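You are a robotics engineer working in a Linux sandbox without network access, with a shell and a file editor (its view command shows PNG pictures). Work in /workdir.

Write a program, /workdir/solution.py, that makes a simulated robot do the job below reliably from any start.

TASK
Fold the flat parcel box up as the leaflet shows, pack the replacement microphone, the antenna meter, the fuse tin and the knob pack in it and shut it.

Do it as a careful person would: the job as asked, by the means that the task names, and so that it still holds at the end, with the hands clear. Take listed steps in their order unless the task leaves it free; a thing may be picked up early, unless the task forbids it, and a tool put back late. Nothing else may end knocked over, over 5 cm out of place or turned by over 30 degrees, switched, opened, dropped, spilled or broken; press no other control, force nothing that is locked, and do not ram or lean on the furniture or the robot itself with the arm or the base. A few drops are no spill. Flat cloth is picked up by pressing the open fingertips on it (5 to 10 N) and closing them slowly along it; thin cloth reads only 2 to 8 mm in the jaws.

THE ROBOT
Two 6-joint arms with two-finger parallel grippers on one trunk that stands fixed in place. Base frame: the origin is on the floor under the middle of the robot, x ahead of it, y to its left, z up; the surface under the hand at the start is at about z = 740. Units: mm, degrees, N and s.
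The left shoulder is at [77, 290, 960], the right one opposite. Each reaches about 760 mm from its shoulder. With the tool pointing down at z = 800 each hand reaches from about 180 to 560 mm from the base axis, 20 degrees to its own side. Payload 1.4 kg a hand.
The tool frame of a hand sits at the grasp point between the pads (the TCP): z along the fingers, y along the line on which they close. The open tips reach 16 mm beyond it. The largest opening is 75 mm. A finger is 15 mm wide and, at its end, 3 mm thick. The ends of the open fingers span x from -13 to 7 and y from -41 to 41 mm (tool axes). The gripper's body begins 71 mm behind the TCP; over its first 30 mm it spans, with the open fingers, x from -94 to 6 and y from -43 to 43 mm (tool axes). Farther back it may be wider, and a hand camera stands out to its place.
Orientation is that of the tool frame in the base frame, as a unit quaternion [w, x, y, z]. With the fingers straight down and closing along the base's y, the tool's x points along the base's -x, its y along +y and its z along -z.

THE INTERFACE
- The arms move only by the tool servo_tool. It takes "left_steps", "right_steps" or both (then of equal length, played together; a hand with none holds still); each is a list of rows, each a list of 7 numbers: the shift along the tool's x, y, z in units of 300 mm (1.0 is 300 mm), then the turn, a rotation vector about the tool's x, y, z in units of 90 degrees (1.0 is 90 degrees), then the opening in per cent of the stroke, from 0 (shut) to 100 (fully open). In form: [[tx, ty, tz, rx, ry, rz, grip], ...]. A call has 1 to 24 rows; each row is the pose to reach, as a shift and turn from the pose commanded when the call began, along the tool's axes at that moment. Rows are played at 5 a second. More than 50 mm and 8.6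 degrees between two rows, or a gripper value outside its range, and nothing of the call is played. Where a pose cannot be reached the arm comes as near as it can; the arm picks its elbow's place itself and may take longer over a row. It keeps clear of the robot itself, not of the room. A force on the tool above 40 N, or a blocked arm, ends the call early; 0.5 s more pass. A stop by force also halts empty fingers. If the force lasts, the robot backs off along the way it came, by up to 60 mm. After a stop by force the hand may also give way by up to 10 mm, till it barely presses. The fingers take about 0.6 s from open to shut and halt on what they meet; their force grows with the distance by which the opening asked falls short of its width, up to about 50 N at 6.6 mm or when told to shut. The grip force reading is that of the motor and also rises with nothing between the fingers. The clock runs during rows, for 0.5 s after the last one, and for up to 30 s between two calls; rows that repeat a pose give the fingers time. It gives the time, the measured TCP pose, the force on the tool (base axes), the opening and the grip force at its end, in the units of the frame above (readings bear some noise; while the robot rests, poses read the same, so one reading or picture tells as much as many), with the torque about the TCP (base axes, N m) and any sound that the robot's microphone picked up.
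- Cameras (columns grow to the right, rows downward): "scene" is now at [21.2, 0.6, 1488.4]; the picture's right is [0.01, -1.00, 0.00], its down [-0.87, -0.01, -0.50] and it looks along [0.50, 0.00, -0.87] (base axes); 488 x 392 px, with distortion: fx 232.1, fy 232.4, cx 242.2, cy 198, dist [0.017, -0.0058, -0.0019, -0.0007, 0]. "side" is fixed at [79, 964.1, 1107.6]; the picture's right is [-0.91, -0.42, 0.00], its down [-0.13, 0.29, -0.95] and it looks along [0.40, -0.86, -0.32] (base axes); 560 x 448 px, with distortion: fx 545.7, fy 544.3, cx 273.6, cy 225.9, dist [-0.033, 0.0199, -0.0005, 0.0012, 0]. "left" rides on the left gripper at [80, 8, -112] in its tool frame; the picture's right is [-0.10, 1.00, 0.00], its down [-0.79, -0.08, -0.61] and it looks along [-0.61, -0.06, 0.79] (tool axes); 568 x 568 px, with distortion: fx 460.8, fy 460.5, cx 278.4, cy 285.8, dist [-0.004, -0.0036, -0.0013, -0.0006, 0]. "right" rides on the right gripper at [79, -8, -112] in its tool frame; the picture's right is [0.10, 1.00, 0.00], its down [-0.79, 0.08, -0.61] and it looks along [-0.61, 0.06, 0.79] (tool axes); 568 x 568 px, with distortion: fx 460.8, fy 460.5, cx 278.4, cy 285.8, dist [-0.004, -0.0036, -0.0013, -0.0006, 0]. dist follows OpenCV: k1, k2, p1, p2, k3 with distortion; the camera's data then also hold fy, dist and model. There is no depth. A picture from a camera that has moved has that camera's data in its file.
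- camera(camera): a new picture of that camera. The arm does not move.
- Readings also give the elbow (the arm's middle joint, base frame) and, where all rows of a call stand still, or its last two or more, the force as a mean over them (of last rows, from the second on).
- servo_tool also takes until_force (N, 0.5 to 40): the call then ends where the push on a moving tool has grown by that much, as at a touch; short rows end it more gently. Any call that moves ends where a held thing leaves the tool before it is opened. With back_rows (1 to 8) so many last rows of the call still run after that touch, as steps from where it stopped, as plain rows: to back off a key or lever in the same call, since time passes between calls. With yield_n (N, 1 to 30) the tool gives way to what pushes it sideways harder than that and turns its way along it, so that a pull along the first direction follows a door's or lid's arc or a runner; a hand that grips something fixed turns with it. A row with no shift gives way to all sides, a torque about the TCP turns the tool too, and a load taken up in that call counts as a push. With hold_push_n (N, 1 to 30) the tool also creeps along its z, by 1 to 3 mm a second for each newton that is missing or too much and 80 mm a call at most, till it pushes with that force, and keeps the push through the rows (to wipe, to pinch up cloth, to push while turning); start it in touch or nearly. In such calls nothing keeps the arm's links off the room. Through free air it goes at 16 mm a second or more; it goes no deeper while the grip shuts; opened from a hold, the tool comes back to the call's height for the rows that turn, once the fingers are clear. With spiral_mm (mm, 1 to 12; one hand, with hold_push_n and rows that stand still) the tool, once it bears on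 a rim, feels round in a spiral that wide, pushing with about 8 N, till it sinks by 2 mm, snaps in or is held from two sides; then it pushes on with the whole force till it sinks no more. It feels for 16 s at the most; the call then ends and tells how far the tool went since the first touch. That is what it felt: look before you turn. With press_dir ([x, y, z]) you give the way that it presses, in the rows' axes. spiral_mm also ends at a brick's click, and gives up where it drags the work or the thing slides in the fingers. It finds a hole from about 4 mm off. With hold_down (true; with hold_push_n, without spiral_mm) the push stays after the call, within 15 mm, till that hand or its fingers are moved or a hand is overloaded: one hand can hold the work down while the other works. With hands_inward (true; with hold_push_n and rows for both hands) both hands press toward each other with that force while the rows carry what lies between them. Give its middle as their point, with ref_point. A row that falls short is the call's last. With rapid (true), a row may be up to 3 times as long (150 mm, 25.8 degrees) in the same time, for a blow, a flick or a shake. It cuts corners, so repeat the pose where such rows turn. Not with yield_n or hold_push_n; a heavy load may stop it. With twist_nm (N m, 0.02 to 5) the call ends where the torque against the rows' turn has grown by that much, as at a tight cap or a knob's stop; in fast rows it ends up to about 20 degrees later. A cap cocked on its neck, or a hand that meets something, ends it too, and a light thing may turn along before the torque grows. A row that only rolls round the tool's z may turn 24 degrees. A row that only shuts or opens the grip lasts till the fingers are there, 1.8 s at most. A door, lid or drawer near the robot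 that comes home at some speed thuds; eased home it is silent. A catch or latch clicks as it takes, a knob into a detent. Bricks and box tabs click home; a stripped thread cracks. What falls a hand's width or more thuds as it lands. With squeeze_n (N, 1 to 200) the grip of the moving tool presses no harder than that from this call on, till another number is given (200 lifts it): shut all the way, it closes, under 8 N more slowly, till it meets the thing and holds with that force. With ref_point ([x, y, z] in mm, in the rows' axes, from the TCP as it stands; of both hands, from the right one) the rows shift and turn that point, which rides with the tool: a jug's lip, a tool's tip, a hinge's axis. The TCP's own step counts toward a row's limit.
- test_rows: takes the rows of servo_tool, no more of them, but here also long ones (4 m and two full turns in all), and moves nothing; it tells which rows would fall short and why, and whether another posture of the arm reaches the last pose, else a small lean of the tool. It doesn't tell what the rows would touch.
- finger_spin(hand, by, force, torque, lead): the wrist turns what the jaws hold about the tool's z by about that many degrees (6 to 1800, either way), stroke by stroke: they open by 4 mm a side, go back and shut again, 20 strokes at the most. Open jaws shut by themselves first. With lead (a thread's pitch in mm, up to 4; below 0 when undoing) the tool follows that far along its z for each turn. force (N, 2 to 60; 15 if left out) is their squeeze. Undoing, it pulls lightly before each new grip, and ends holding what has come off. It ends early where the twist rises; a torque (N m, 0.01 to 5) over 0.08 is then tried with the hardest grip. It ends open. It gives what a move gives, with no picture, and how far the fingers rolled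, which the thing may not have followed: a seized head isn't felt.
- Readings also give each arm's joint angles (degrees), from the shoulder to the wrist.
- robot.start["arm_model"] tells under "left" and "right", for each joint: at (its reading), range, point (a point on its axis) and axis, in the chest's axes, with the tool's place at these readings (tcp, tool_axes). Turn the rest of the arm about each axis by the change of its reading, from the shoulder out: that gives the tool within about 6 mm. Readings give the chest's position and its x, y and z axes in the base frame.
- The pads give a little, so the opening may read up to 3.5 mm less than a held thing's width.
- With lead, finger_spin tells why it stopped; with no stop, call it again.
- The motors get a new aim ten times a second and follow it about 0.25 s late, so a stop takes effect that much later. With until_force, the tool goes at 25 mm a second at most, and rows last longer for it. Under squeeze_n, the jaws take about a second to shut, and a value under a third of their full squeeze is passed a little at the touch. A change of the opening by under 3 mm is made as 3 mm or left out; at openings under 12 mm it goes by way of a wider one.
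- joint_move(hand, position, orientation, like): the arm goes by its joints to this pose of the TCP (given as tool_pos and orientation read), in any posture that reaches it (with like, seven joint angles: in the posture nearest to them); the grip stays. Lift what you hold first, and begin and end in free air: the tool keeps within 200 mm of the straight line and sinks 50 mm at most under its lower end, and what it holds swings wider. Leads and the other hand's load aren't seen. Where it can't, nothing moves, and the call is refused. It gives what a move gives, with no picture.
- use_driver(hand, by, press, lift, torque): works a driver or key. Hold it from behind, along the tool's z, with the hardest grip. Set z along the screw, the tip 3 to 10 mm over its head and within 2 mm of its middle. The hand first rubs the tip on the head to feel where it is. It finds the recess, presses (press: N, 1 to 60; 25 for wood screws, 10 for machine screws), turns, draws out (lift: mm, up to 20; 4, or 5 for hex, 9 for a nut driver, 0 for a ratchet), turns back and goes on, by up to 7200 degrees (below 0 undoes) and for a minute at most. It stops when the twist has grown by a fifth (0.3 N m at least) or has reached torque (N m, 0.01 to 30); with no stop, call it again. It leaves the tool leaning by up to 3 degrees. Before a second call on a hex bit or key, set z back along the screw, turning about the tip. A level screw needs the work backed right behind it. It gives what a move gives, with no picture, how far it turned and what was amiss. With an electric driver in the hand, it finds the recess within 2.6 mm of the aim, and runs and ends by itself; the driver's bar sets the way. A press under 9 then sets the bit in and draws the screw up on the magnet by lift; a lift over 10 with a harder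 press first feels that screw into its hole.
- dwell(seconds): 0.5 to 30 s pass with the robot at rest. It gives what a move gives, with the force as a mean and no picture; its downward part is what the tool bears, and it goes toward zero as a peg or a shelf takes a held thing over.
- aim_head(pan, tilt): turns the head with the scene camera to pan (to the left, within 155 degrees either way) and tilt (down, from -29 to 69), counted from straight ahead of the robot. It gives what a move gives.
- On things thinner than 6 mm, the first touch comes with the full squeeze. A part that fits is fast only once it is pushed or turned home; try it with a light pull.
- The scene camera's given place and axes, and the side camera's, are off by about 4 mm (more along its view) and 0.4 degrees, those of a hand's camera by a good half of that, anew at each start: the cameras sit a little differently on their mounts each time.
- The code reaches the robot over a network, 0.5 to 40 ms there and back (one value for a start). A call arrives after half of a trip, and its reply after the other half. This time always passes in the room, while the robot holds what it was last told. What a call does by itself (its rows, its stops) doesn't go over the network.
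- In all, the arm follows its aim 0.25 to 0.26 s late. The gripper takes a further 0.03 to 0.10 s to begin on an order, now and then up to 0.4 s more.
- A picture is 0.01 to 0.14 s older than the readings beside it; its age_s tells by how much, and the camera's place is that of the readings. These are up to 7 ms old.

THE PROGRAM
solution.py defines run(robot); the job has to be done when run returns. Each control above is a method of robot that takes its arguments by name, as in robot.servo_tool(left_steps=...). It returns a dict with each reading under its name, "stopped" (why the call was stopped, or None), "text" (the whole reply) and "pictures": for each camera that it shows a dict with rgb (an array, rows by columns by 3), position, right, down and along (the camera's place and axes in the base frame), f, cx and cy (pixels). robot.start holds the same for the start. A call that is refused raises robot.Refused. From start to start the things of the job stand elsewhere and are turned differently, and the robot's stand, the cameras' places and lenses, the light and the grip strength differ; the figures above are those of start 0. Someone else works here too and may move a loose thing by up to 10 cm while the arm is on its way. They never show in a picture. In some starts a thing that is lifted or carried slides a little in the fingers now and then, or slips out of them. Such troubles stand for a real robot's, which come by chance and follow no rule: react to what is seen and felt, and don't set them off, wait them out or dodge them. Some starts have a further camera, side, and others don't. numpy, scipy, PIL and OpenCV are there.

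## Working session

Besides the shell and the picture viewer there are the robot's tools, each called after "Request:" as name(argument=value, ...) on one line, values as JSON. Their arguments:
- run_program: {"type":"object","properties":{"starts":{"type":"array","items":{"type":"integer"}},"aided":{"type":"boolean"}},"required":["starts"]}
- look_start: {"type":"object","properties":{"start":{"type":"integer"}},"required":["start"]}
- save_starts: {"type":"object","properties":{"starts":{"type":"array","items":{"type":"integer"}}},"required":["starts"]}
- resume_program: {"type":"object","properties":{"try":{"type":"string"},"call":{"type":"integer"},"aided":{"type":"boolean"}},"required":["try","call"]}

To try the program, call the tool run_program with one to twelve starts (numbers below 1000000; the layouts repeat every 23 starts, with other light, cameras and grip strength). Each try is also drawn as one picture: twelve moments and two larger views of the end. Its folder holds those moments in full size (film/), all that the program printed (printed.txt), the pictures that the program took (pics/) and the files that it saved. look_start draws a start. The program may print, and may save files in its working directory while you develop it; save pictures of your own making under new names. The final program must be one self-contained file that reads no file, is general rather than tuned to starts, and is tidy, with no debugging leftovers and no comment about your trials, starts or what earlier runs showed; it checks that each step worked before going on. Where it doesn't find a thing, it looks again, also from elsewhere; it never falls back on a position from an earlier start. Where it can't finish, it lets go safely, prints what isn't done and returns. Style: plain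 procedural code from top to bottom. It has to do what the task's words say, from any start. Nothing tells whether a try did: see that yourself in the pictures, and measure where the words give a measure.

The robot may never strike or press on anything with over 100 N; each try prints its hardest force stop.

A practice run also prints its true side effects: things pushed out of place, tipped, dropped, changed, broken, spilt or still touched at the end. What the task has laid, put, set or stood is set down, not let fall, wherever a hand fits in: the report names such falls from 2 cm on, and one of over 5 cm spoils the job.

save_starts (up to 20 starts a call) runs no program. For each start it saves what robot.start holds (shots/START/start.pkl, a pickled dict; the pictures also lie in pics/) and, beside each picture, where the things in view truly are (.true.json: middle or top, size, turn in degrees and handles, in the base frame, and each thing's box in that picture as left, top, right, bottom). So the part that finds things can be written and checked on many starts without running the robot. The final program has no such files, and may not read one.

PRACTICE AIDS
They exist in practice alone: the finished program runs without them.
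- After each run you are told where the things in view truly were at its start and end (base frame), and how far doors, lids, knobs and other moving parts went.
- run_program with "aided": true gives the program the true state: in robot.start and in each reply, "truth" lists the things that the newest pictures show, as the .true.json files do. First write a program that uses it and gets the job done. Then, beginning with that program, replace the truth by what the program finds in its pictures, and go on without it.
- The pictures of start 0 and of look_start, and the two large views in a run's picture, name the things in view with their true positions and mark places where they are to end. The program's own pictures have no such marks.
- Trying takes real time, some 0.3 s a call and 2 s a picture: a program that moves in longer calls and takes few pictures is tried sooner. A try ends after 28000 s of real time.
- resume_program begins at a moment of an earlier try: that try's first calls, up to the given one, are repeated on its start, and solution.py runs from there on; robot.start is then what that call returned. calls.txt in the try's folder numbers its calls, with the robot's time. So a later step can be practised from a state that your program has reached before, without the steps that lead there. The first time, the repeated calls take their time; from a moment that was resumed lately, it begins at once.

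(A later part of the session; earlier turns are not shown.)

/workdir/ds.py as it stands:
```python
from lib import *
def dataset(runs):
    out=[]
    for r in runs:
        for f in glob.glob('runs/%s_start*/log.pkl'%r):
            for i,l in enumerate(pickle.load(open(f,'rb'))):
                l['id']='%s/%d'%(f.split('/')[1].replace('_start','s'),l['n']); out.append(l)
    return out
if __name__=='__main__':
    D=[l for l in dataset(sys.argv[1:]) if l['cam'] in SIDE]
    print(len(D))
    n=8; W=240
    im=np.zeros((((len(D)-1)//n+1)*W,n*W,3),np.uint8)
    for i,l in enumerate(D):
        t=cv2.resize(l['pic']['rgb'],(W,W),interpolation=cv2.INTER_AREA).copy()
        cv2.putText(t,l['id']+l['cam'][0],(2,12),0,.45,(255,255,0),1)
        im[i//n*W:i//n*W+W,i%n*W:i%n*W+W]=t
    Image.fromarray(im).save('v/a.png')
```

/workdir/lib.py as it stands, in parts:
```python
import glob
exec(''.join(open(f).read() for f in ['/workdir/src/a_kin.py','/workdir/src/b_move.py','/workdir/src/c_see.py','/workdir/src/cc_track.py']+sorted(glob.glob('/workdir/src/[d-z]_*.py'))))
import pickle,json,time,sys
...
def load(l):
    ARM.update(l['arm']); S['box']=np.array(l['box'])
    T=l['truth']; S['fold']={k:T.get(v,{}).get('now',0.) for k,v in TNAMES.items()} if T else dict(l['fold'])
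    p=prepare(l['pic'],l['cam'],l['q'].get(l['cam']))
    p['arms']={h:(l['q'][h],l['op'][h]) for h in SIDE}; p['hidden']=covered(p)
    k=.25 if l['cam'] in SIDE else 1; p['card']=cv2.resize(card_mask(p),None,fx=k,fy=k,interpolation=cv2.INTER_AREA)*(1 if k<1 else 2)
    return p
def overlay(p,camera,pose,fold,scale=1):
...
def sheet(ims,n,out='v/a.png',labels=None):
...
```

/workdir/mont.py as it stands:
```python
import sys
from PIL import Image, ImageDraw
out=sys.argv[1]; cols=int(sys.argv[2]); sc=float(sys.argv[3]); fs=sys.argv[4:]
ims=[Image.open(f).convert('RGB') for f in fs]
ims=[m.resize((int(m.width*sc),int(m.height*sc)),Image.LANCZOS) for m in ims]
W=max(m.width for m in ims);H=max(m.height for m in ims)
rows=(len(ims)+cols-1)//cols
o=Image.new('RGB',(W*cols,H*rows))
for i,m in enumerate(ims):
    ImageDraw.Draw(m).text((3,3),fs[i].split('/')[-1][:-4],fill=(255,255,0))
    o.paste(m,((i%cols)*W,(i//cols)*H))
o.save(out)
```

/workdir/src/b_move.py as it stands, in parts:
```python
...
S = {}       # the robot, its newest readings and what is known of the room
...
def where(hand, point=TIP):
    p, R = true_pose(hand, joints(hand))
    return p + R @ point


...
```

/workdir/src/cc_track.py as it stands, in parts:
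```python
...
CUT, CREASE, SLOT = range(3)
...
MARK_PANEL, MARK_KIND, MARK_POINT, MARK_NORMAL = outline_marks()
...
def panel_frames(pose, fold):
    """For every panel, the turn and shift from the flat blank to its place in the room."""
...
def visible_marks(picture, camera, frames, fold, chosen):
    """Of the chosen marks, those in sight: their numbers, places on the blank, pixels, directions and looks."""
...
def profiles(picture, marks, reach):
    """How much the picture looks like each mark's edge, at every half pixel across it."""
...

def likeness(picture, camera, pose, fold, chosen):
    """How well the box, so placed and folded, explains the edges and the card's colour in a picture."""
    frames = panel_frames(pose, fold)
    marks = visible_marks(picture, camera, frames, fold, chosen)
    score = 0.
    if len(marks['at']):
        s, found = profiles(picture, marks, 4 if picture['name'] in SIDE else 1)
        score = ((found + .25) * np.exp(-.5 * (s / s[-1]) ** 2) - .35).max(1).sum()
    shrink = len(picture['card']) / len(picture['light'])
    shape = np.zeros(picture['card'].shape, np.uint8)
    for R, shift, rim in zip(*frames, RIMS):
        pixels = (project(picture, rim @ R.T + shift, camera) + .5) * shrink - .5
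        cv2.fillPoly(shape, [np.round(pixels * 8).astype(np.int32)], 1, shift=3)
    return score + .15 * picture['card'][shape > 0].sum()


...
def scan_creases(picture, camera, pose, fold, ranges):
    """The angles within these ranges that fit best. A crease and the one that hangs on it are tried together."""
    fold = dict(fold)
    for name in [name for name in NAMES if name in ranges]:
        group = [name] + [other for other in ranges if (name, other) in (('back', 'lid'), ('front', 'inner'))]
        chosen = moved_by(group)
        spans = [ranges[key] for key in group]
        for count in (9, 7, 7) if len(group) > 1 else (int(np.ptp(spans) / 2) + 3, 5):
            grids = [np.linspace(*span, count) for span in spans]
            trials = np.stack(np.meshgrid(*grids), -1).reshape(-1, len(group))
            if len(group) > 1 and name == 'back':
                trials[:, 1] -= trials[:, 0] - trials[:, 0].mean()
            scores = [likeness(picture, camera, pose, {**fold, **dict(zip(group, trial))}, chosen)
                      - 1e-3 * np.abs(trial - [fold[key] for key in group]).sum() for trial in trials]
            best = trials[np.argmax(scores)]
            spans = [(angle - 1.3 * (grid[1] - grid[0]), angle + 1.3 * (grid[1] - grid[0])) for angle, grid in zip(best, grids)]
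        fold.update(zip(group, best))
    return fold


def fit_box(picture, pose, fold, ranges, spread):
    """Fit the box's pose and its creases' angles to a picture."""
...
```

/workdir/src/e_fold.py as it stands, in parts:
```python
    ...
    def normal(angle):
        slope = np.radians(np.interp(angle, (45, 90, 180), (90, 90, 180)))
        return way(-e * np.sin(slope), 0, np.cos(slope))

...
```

View /workdir/v/a.png

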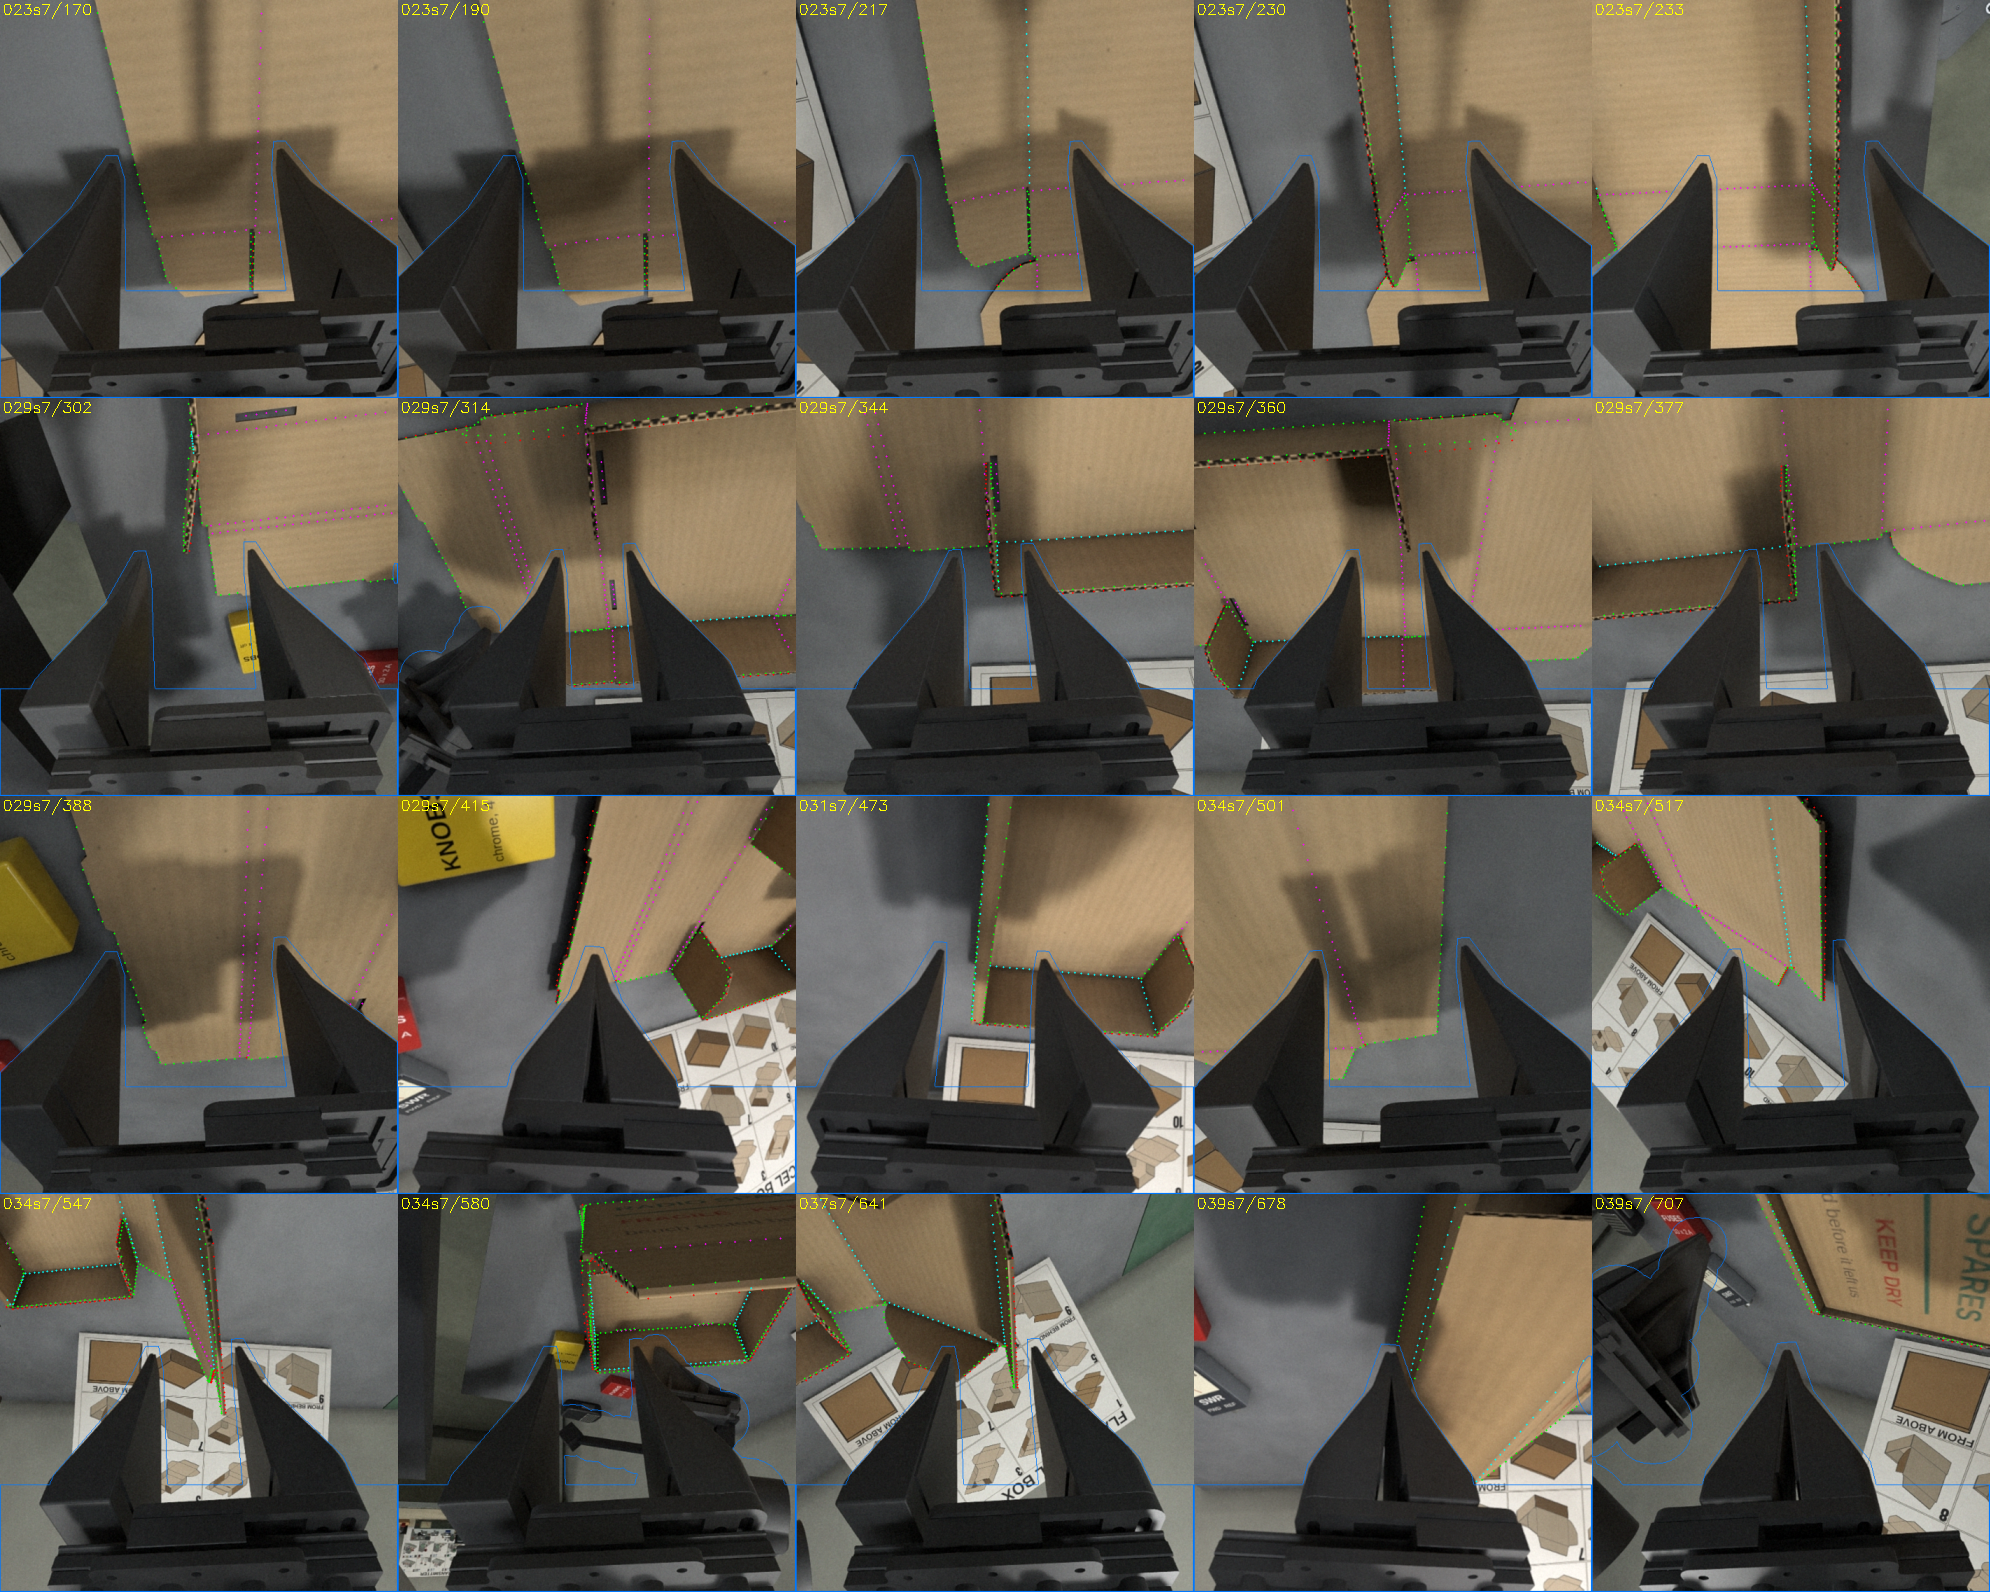

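```bash
cd /workdir && cat > t16.py <<'E'
from ds import *
D={l['id']:l for l in dataset(['023','026','029','031','034','037','039'])}
ids=['023s7/170','023s7/217','023s7/230','023s7/233','029s7/302','029s7/314','029s7/344','029s7/360','029s7/377','029s7/388','029s7/415','031s7/473','034s7/501','034s7/517','034s7/547','039s7/678']
R={k:([],[]) for k in ('line','cut','crease')}
rng=np.random.default_rng(0); ims=[]
for i in ids:
    p=load(D[i]); o=fit_box(p,S['box'],S['fold'],{},3)
    if i in('029s7/314','039s7/678'): ims.append(overlay(p,o['camera'],o['pose'],o['fold'],1.5))
    for t in range(5):
        pose=o['pose']+(t>0)*np.r_[rng.choice([-1,1],2)*rng.uniform(8,25,2),rng.normal()*8]
        m=visible_marks(p,o['camera'],panel_frames(pose,o['fold']),o['fold'],MARK_PANEL>=0)
        s,f=profiles(p,m,4); v=((f+.25)*np.exp(-.5*(s/4)**2)).max(1)
        cut=MARK_KIND[m['index']]==CUT
        for k,sel in ('line',m['line']),('cut',cut),('crease',~cut&~m['line']): R[k][t>0].extend(v[sel])
b=[0,.1,.2,.3,.4,.5,.6,.7,.9,1.2,2]
print(b)
for k,(a,c) in R.items():
    ha=(np.histogram(a,b)[0]+1)/len(a); hc=(np.histogram(c,b)[0]+1)/len(c); print(k,len(a),ha,'\n   ',hc,'\n   llr',np.log(ha/hc))
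sheet(ims,2)
E
python t16.py
```

```text
[0, 0.1, 0.2, 0.3, 0.4, 0.5, 0.6, 0.7, 0.9, 1.2, 2]
line 799 [0.02 0.05 0.12 0.2  0.23 0.21 0.2  0.   0.   0.  ] 
    [0.48 0.24 0.14 0.05 0.03 0.03 0.03 0.   0.   0.  ] 
   llr [-3.25 -1.67 -0.17  1.31  2.04  2.07  1.83  1.35  1.35  1.35]
cut 1151 [0.   0.01 0.01 0.02 0.02 0.04 0.05 0.09 0.19 0.59] 
    [0.47 0.25 0.09 0.04 0.03 0.03 0.02 0.03 0.03 0.02] 
   llr [-6.29 -3.19 -2.47 -0.84 -0.42  0.35  0.76  1.21  1.89  3.62]
crease 567 [0.01 0.09 0.06 0.05 0.13 0.1  0.36 0.03 0.07 0.13] 
    [0.46 0.26 0.11 0.05 0.04 0.03 0.04 0.   0.   0.  ] 
   llr [-3.96 -1.06 -0.56 -0.05  1.15  1.19  2.16  1.89  3.25  4.1 ]
```

View /workdir/v/a.png

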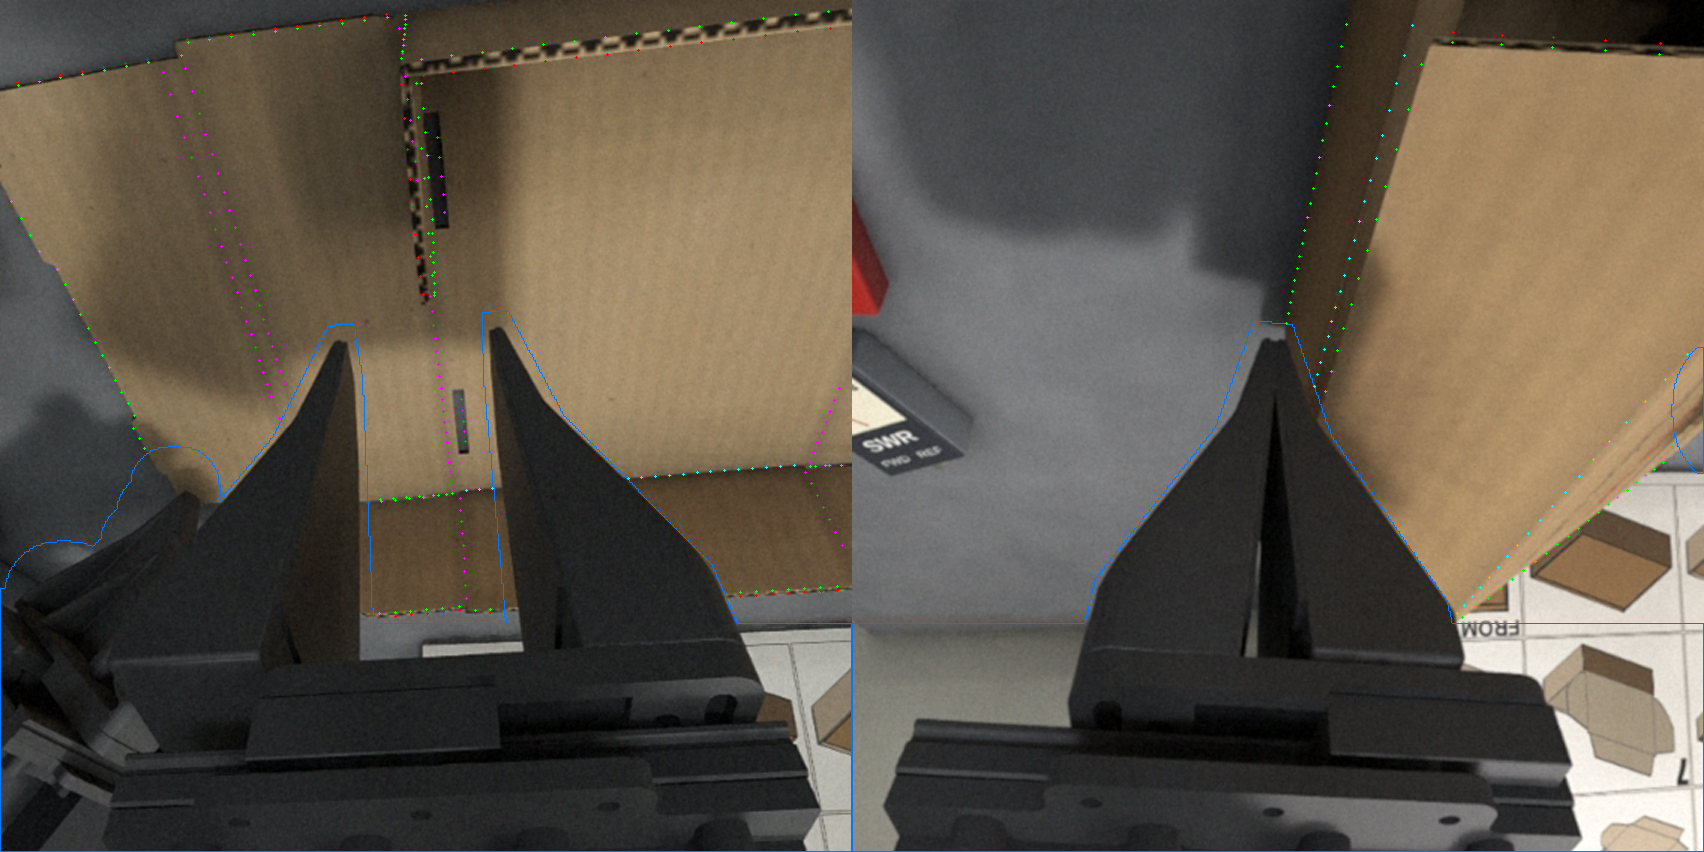

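```bash
cd /workdir && python - <<'E'
s=open('src/cc_track.py').read()
s=s.replace("""        score = ((found + .25) * np.exp(-.5 * (s / s[-1]) ** 2) - .35).max(1).sum()
""","""        found = ((found + .25) * np.exp(-.5 * (s / s[-1]) ** 2)).max(1)
        score = weight * np.where(MARK_KIND[marks['index']] == CUT, np.interp(found, (.15, .55, 1.4), (-1.5, 0, 1)),
                                  np.interp(found, (.05, .28, 1.2), (-1, 0, 1))).sum()
""").replace("def likeness(picture, camera, pose, fold, chosen):","def likeness(picture, camera, pose, fold, chosen, weight):")
s=s.replace("{**fold, **dict(zip(group, trial))}, chosen)","{**fold, **dict(zip(group, trial))}, chosen, weight)")
s=s.replace("            scores = [likeness(","            weight = min(1., 2.5 / (grids[0][1] - grids[0][0])) ** 2\n            scores = [likeness(")
open('src/cc_track.py','w').write(s)
E
python t15.py 1; python t15.py 2 | cut -c1-200
```

```text
023s7/170 0.7s d [ 1.03 -0.4  -0.12] lift 0.6 share 0.75 n 59 u 1.6 {'far side': '-2/0 u2.5 s0.75'}
023s7/190 0.7s d [-0.07 -0.31 -0.17] lift 0.8 share 0.78 n 59 u 1.7 {'far side': '1/5 u3.1 s0.76'}
023s7/217 0.9s d [ 2.19 -1.03 -0.5 ] lift 0.8 share 0.70 n 80 u 1.7 {'far side': '17/19 u2.1 s0.68'}
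023s7/230 1.0s d [ 1.05  0.41 -0.1 ] lift 0.1 share 0.72 n 85 u 1.9 {'far side': '76/76 u0.8 s0.79'}
023s7/233 1.0s d [-0.48  1.08 -0.32] lift 0.2 share 0.85 n 138 u 1.4 {'near side': '76/76 u0.8 s0.95'}
029s7/302 0.6s d [-1.02  0.91 -0.08] lift -1.1 share 0.77 n 112 u 1.3 {'near side': '90/88 u0.7 s1.00'}
029s7/314 1.1s d [-0.87  0.41 -0.04] lift -1.2 share 0.86 n 203 u 0.8 {'near front ear': '89/88 u0.8 s0.72'}
029s7/344 1.0s d [ 3.45 -1.32  0.06] lift -0.6 share 0.92 n 135 u 1.4 {'far front ear': '90/89 u0.6 s1.00'}
029s7/360 1.1s d [-0.14  0.87 -0.22] lift 0.2 share 0.76 n 182 u 0.6 {'near back ear': '82/82 u0.7 s0.68'}
029s7/377 1.0s d [ 0.94 -0.23  0.13] lift -0.2 share 0.85 n 115 u 1.3 {'far back ear': '89/89 u0.8 s1.00'}
029s7/388 0.4s d [ 0.23 -3.75 -0.42] lift -0.6 share 0.61 n 69 u 2.2 {}
029s7/415 1.0s d [-2.18  3.51  0.7 ] lift 1.4 share 0.91 n 190 u 1.2 {'top': '2/4 u4.8 s0.81', 'inner': '8/7 u4.9 s1.00'}
031s7/473 0.4s d [ 0.95 -2.9   0.18] lift -1.9 share 0.97 n 151 u 1.5 {}
034s7/501 0.3s d [-0.62  0.22 -0.16] lift 0.5 share 0.78 n 63 u 1.7 {}
034s7/517 0.9s d [ 0.83 -1.93  0.03] lift 0.2 share 0.86 n 185 u 1.3 {'flap': '20/20 u1.1 s0.60'}
034s7/547 4.7s d [3.6  1.22 0.62] lift 1.0 share 0.93 n 249 u 2.6 {'back': '44/44 u1.1 s0.88', 'lid': '26/28 u1.2 s0.89', 'flap': '17/12 u0.8 s0.95'}
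034s7/580 4.6s d [0.96 1.55 0.47] lift -0.7 share 0.94 n 267 u 1.9 {'back': '43/43 u1.3 s0.94', 'lid': '24/26 u1.3 s0.93', 'near wing': '88/88 u0.7 s0.98'}
037s7/641 5.1s d [ 1.13  2.17 -0.12] lift -0.2 share 0.92 n 182 u 2.4 {'back': '25/43 u1.1 s0.90', 'lid': '34/33 u1.4 s0.89', 'flap': '55/55 u1.0 s0.81'}
039s7/678 1.1s d [ 0.33 -0.53  0.25] lift 0.7 share 0.69 n 68 u 1.6 {'lid': '58/58 u1.5 s0.68', 'flap': '48/55 u4.6 s0.49'}
039s7/707 0.8s d [ 0.37 -2.07  0.  ] lift 0.2 share 1.00 n 81 u 2.7 {'lid': '90/94 u1.1 s1.00'}
023s7/170 0.7s d [ 0.98 -1.37 -0.19] lift 0.3 share 0.73 n 58 u 1.6 {'far side': '-2/0 u2.5 s0.74'}
023s7/190 0.7s d [-7.14  5.03  0.65] lift 0.1 share 0.00 n 0 u 3.9 {'far side': '24/5 u12.8 s0.00'}
023s7/217 0.8s d [ 2.2  -0.88 -0.51] lift 0.8 share 0.71 n 81 u 1.7 {'far side': '17/19 u2.1 s0.68'}
023s7/230 1.0s d [ 0.71  1.25 -0.17] lift 0.3 share 0.72 n 85 u 1.9 {'far side': '76/76 u0.8 s0.79'}
023s7/233 1.0s d [-0.26  0.83 -0.28] lift 0.1 share 0.85 n 138 u 1.4 {'near side': '76/76 u0.8 s0.95'}
029s7/302 0.6s d [-1.15  1.07 -0.07] lift -1.1 share 0.77 n 112 u 1.3 {'near side': '90/88 u0.7 s1.00'}
029s7/314 1.0s d [-0.79  0.23 -0.01] lift -1.3 share 0.87 n 202 u 0.8 {'near front ear': '89/88 u0.9 s0.72'}
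029s7/344 0.9s d [ 3.68 -1.42  0.04] lift -0.5 share 0.92 n 135 u 1.4 {'far front ear': '90/89 u0.7 s1.00'}
029s7/360 1.0s d [ 0.02  1.05 -0.14] lift 0.1 share 0.76 n 183 u 0.6 {'near back ear': '82/82 u0.8 s0.71'}
029s7/377 0.9s d [ 0.5  -0.28  0.09] lift -0.5 share 0.85 n 115 u 1.4 {'far back ear': '89/89 u0.8 s1.00'}
029s7/388 0.3s d [-1.55 -3.62 -0.28] lift -0.8 share 0.62 n 70 u 2.2 {}
029s7/415 0.9s d [-2.62  3.03  0.75] lift 1.1 share 0.92 n 191 u 1.2 {'top': '2/4 u4.8 s0.81', 'inner': '8/7 u4.9 s1.00'}
031s7/473 0.5s d [ 0.93 -2.49  0.07] lift -2.1 share 0.97 n 152 u 1.5 {}
034s7/501 0.3s d [-0.78  0.24 -0.04] lift 0.2 share 0.78 n 63 u 1.7 {}
034s7/517 0.9s d [ 0.58 -1.83 -0.01] lift 0.1 share 0.86 n 184 u 1.3 {'flap': '20/20 u1.1 s0.60'}
034s7/547 4.8s d [5.04 0.43 0.93] lift 0.8 share 0.90 n 242 u 2.5 {'back': '44/44 u1.0 s0.83', 'lid': '28/28 u1.2 s0.83', 'flap': '13/12 u0.9 s0.87'}
034s7/580 4.9s d [-0.05  2.82  0.43] lift -0.6 share 0.92 n 259 u 2.0 {'back': '44/43 u1.4 s0.91', 'lid': '23/26 u1.3 s0.90', 'near wing': '88/88 u0.7 s0.93'}
037s7/641 5.6s d [ 0.75  1.62 -0.  ] lift -0.6 share 0.92 n 182 u 2.4 {'back': '25/43 u1.1 s0.90', 'lid': '34/33 u1.4 s0.89', 'flap': '55/55 u1.0 s0.81'}
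039s7/678 1.3s d [-0.24 -0.19  0.61] lift 0.5 share 0.69 n 68 u 1.6 {'lid': '58/58 u1.5 s0.67', 'flap': '48/55 u4.3 s0.47'}
039s7/707 0.8s d [ 0.32 -1.06 -0.2 ] lift 0.1 share 1.00 n 82 u 2.7 {'lid': '90/94 u1.1 s1.00'}
```

```bash
cd /workdir && cat tab.py; python tab.py; python mont.py v/a.png 6 0.66 $(for i in $(seq 0 22); do ls shots/$i/pics/*scene.png; done)
```

```text
import json,glob,pickle,numpy as np
for i in list(range(26))+[46]:
    T={}
    for f in glob.glob(f'shots/{i}/pics/*.true.json'):
        for t in json.load(open(f))['things']: T[t['name']]=t
    s=pickle.load(open(f'shots/{i}/start.pkl','rb'))
    b=T['flat parcel box']
    print(i,b['centre'],b['size'],b['yaw'],'|',[(n[:4],[int(x) for x in T[n]['centre'][:2]],int(T[n]['yaw'])) for n in ['replacement microphone','antenna meter','fuse tin','knob pack'] if n in T], s['chest position'],s['head pan, tilt'])
    if i<3 or i>22: print('   ',[(n,T[n].get('size')) for n in T if 'flat' not in n])
names=set()
for f in glob.glob('shots/*/pics/*.true.json'):
    for t in json.load(open(f))['things']: names.add(t['name'])
print(names)
0 [438.0, 183.0, 741.0] [193.0, 158.0, 3.0] 30.0 | [('repl', [305, -108], 149), ('ante', [409, -63], -72), ('fuse', [589, -46], -28), ('knob', [613, -221], -177)] [0.1, 0.0, 960.0] [0.5, 60.0]
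    [('replacement microphone', [48.0, 78.0, 24.0]), ('antenna meter', [44.0, 86.0, 22.0]), ('fuse tin', [38.0, 58.0, 18.0]), ('knob pack', [40.0, 66.0, 20.0])]
1 [451.0, 212.0, 741.0] [193.0, 158.0, 3.0] 4.0 | [('repl', [436, -262], 78), ('ante', [297, -62], -165), ('fuse', [442, -186], -76), ('knob', [541, -87], 36)] [-0.2, 0.0, 959.9] [6.9, 62.3]
    [('replacement microphone', [48.0, 78.0, 24.0]), ('antenna meter', [44.0, 86.0, 22.0]), ('fuse tin', [38.0, 58.0, 18.0]), ('knob pack', [40.0, 66.0, 20.0])]
2 [496.0, 167.0, 741.0] [193.0, 158.0, 3.0] 7.0 | [('repl', [370, -126], 67), ('ante', [444, -260], -22), ('fuse', [599, -144], 44), ('knob', [346, -238], 154)] [0.1, 0.1, 959.8] [-5.1, 58.7]
    [('replacement microphone', [48.0, 78.0, 24.0]), ('antenna meter', [44.0, 86.0, 22.0]), ('fuse tin', [38.0, 58.0, 18.0]), ('knob pack', [40.0, 66.0, 20.0])]
3 [463.0, 265.0, 741.0] [193.0, 158.0, 3.0] 30.0 | [('repl', [578, -190], -159), ('ante', [294, 49], -95), ('fuse', [435, -74], -24), ('knob', [554, -66], -92)] [-0.1, -0.0, 960.1] [19.2, 68.8]
4 [407.0, 180.0, 741.0] [193.0, 158.0, 3.0] -13.0 | [('repl', [300, -181], -126), ('ante', [312, -282], 77), ('fuse', [409, -209], 101), ('knob', [512, -138], 149)] [-0.2, -0.1, 960.1] [1.5, 64.0]
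5 [450.0, 123.0, 741.0] [193.0, 158.0, 3.0] 3.0 | [('repl', [465, -310], 28), ('ante', [358, -221], 165), ('fuse', [505, -173], -74), ('knob', [313, -108], 176)] [-0.1, -0.1, 960.0] [5.8, 68.8]
6 [345.0, 142.0, 741.0] [193.0, 158.0, 3.0] 35.0 | [('repl', [289, -78], -84), ('ante', [350, -187], 59), ('fuse', [517, -87], 25), ('knob', [634, -25], -70)] [-0.0, -0.1, 959.9] [-1.2, 61.8]
7 [440.0, 136.0, 741.0] [193.0, 158.0, 3.0] 7.0 | [('repl', [419, -250], -96), ('ante', [541, -155], 112), ('fuse', [448, -146], 87), ('knob', [325, -83], -172)] [0.1, 0.1, 959.9] [-5.2, 60.5]
8 [482.0, 272.0, 741.0] [193.0, 158.0, 3.0] 7.0 | [('repl', [595, -14], 81), ('ante', [357, -163], 149), ('fuse', [638, -144], 132), ('knob', [505, -118], -72)] [0.1, 0.1, 960.0] [1.5, 67.1]
9 [395.0, 96.0, 741.0] [193.0, 158.0, 3.0] 1.0 | [('repl', [210, -207], -85), ('ante', [361, -182], -97), ('fuse', [390, -312], -36), ('knob', [468, -173], 159)] [0.1, -0.1, 960.0] [-11.5, 62.0]
10 [393.0, 198.0, 741.0] [193.0, 158.0, 3.0] 11.0 | [('repl', [582, -169], 170), ('ante', [353, -225], 90), ('fuse', [458, -130], 138), ('knob', [464, -236], 13)] [-0.1, 0.2, 960.0] [-1.8, 56.7]
11 [356.0, 226.0, 741.0] [193.0, 158.0, 3.0] 2.0 | [('repl', [261, -29], 133), ('ante', [286, -146], -143), ('fuse', [421, -62], 86), ('knob', [507, -37], -170)] [0.0, 0.2, 959.8] [11.8, 65.6]
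12 [361.0, 144.0, 741.0] [193.0, 158.0, 3.0] 7.0 | [('repl', [268, -166], -169), ('ante', [364, -201], 177), ('fuse', [603, -184], 133), ('knob', [491, -189], 86)] [-0.1, -0.0, 959.9] [3.7, 62.7]
13 [429.0, 348.0, 741.0] [193.0, 158.0, 3.0] 17.0 | [('repl', [309, 97], 22), ('ante', [335, -125], -153), ('fuse', [335, -30], 6), ('knob', [446, -101], 20)] [0.0, -0.0, 960.0] [2.9, 68.8]
14 [488.0, 291.0, 741.0] [193.0, 158.0, 3.0] 19.0 | [('repl', [410, -54], 62), ('ante', [684, -102], 68), ('fuse', [649, 29], -142), ('knob', [546, 7], -72)] [0.0, -0.1, 960.0] [23.2, 50.2]
15 [435.0, 202.0, 741.0] [193.0, 158.0, 3.0] 20.0 | [('repl', [411, -46], -102), ('ante', [361, -134], 118), ('fuse', [625, 15], -126), ('knob', [484, -162], -65)] [-0.0, 0.2, 960.0] [17.2, 68.8]
16 [411.0, 192.0, 741.0] [193.0, 158.0, 3.0] -37.0 | [('repl', [301, -159], -1), ('ante', [329, -287], -22), ('fuse', [493, -176], 46), ('knob', [393, -62], 59)] [-0.0, -0.0, 960.0] [0.2, 63.0]
17 [407.0, 230.0, 741.0] [193.0, 158.0, 3.0] -30.0 | [('repl', [465, -120], -152), ('ante', [296, -94], -171), ('fuse', [469, -14], 136), ('knob', [585, -35], 68)] [0.1, -0.0, 960.0] [3.6, 63.9]
18 [472.0, 345.0, 741.0] [193.0, 158.0, 3.0] -17.0 | [('repl', [359, 34], 15), ('ante', [470, -102], -54), ('fuse', [608, 115], 3), ('knob', [456, 4], -49)] [-0.2, 0.1, 960.0] [11.4, 56.8]
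19 [337.0, 122.0, 741.0] [193.0, 158.0, 3.0] -5.0 | [('repl', [326, -179], 104), ('ante', [265, -308], -165), ('fuse', [443, -199], 58), ('knob', [375, -291], 132)] [0.0, 0.1, 960.0] [-3.8, 57.8]
20 [494.0, 261.0, 741.0] [193.0, 158.0, 3.0] -17.0 | [('repl', [440, -13], 81), ('ante', [474, -101], -81), ('fuse', [622, 25], 106), ('knob', [598, -119], 22)] [0.1, 0.2, 960.0] [5.5, 60.2]
21 [363.0, 289.0, 741.0] [193.0, 158.0, 3.0] 24.0 | [('repl', [476, -76], -19), ('ante', [313, -100], -84), ('fuse', [411, 14], -178), ('knob', [494, -179], -142)] [0.1, -0.0, 959.8] [14.4, 60.2]
22 [443.0, 285.0, 741.0] [193.0, 158.0, 3.0] 8.0 | [('repl', [441, -45], 53), ('ante', [555, -88], 93), ('fuse', [555, 22], -171), ('knob', [627, 59], -15)] [-0.2, -0.1, 960.1] [10.4, 57.7]
23 [438.0, 182.0, 741.0] [193.0, 158.0, 3.0] 30.0 | [('repl', [305, -108], 149), ('ante', [409, -63], -72), ('fuse', [589, -47], -28), ('knob', [613, -221], -177)] [0.1, 0.0, 960.1] [8.8, 62.8]
    [('replacement microphone', [48.0, 78.0, 24.0]), ('antenna meter', [44.0, 86.0, 22.0]), ('fuse tin', [38.0, 58.0, 18.0]), ('knob pack', [40.0, 66.0, 20.0])]
24 [451.0, 212.0, 741.0] [193.0, 158.0, 3.0] 4.0 | [('repl', [436, -262], 78), ('ante', [297, -62], -165), ('fuse', [442, -186], -76), ('knob', [541, -87], 36)] [-0.1, -0.0, 960.0] [-5.4, 61.9]
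    [('replacement microphone', [48.0, 78.0, 24.0]), ('antenna meter', [44.0, 86.0, 22.0]), ('fuse tin', [38.0, 58.0, 18.0]), ('knob pack', [40.0, 66.0, 20.0])]
25 [496.0, 167.0, 741.0] [193.0, 158.0, 3.0] 7.0 | [('repl', [370, -126], 67), ('ante', [444, -260], -22), ('fuse', [599, -144], 44), ('knob', [346, -238], 154)] [0.1, 0.2, 959.9] [1.3, 59.8]
    [('replacement microphone', [48.0, 78.0, 24.0]), ('antenna meter', [44.0, 86.0, 22.0]), ('fuse tin', [38.0, 58.0, 18.0]), ('knob pack', [40.0, 66.0, 20.0])]
46 [438.0, 182.0, 741.0] [193.0, 158.0, 3.0] 30.0 | [('repl', [305, -108], 149), ('ante', [409, -63], -72), ('fuse', [589, -47], -28), ('knob', [613, -221], -177)] [0.0, -0.1, 959.9] [0.0, 60.1]
    [('replacement microphone', [48.0, 78.0, 24.0]), ('antenna meter', [44.0, 86.0, 22.0]), ('fuse tin', [38.0, 58.0, 18.0]), ('knob pack', [40.0, 66.0, 20.0])]
{'flat parcel box right back ear', 'flat parcel box right lid wing', 'antenna meter', 'flat parcel box left side', 'flat parcel box back wall', 'flat parcel box lid', 'flat parcel box wall top', 'flat parcel box left lid wing', 'flat parcel box inner wall', 'knob pack', 'flat parcel box front wall', 'replacement microphone', 'flat parcel box left back ear', 'flat parcel box inside', 'flat parcel box left front ear', 'flat parcel box', 'flat parcel box right front ear', 'fuse tin', 'flat parcel box right side'}
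```

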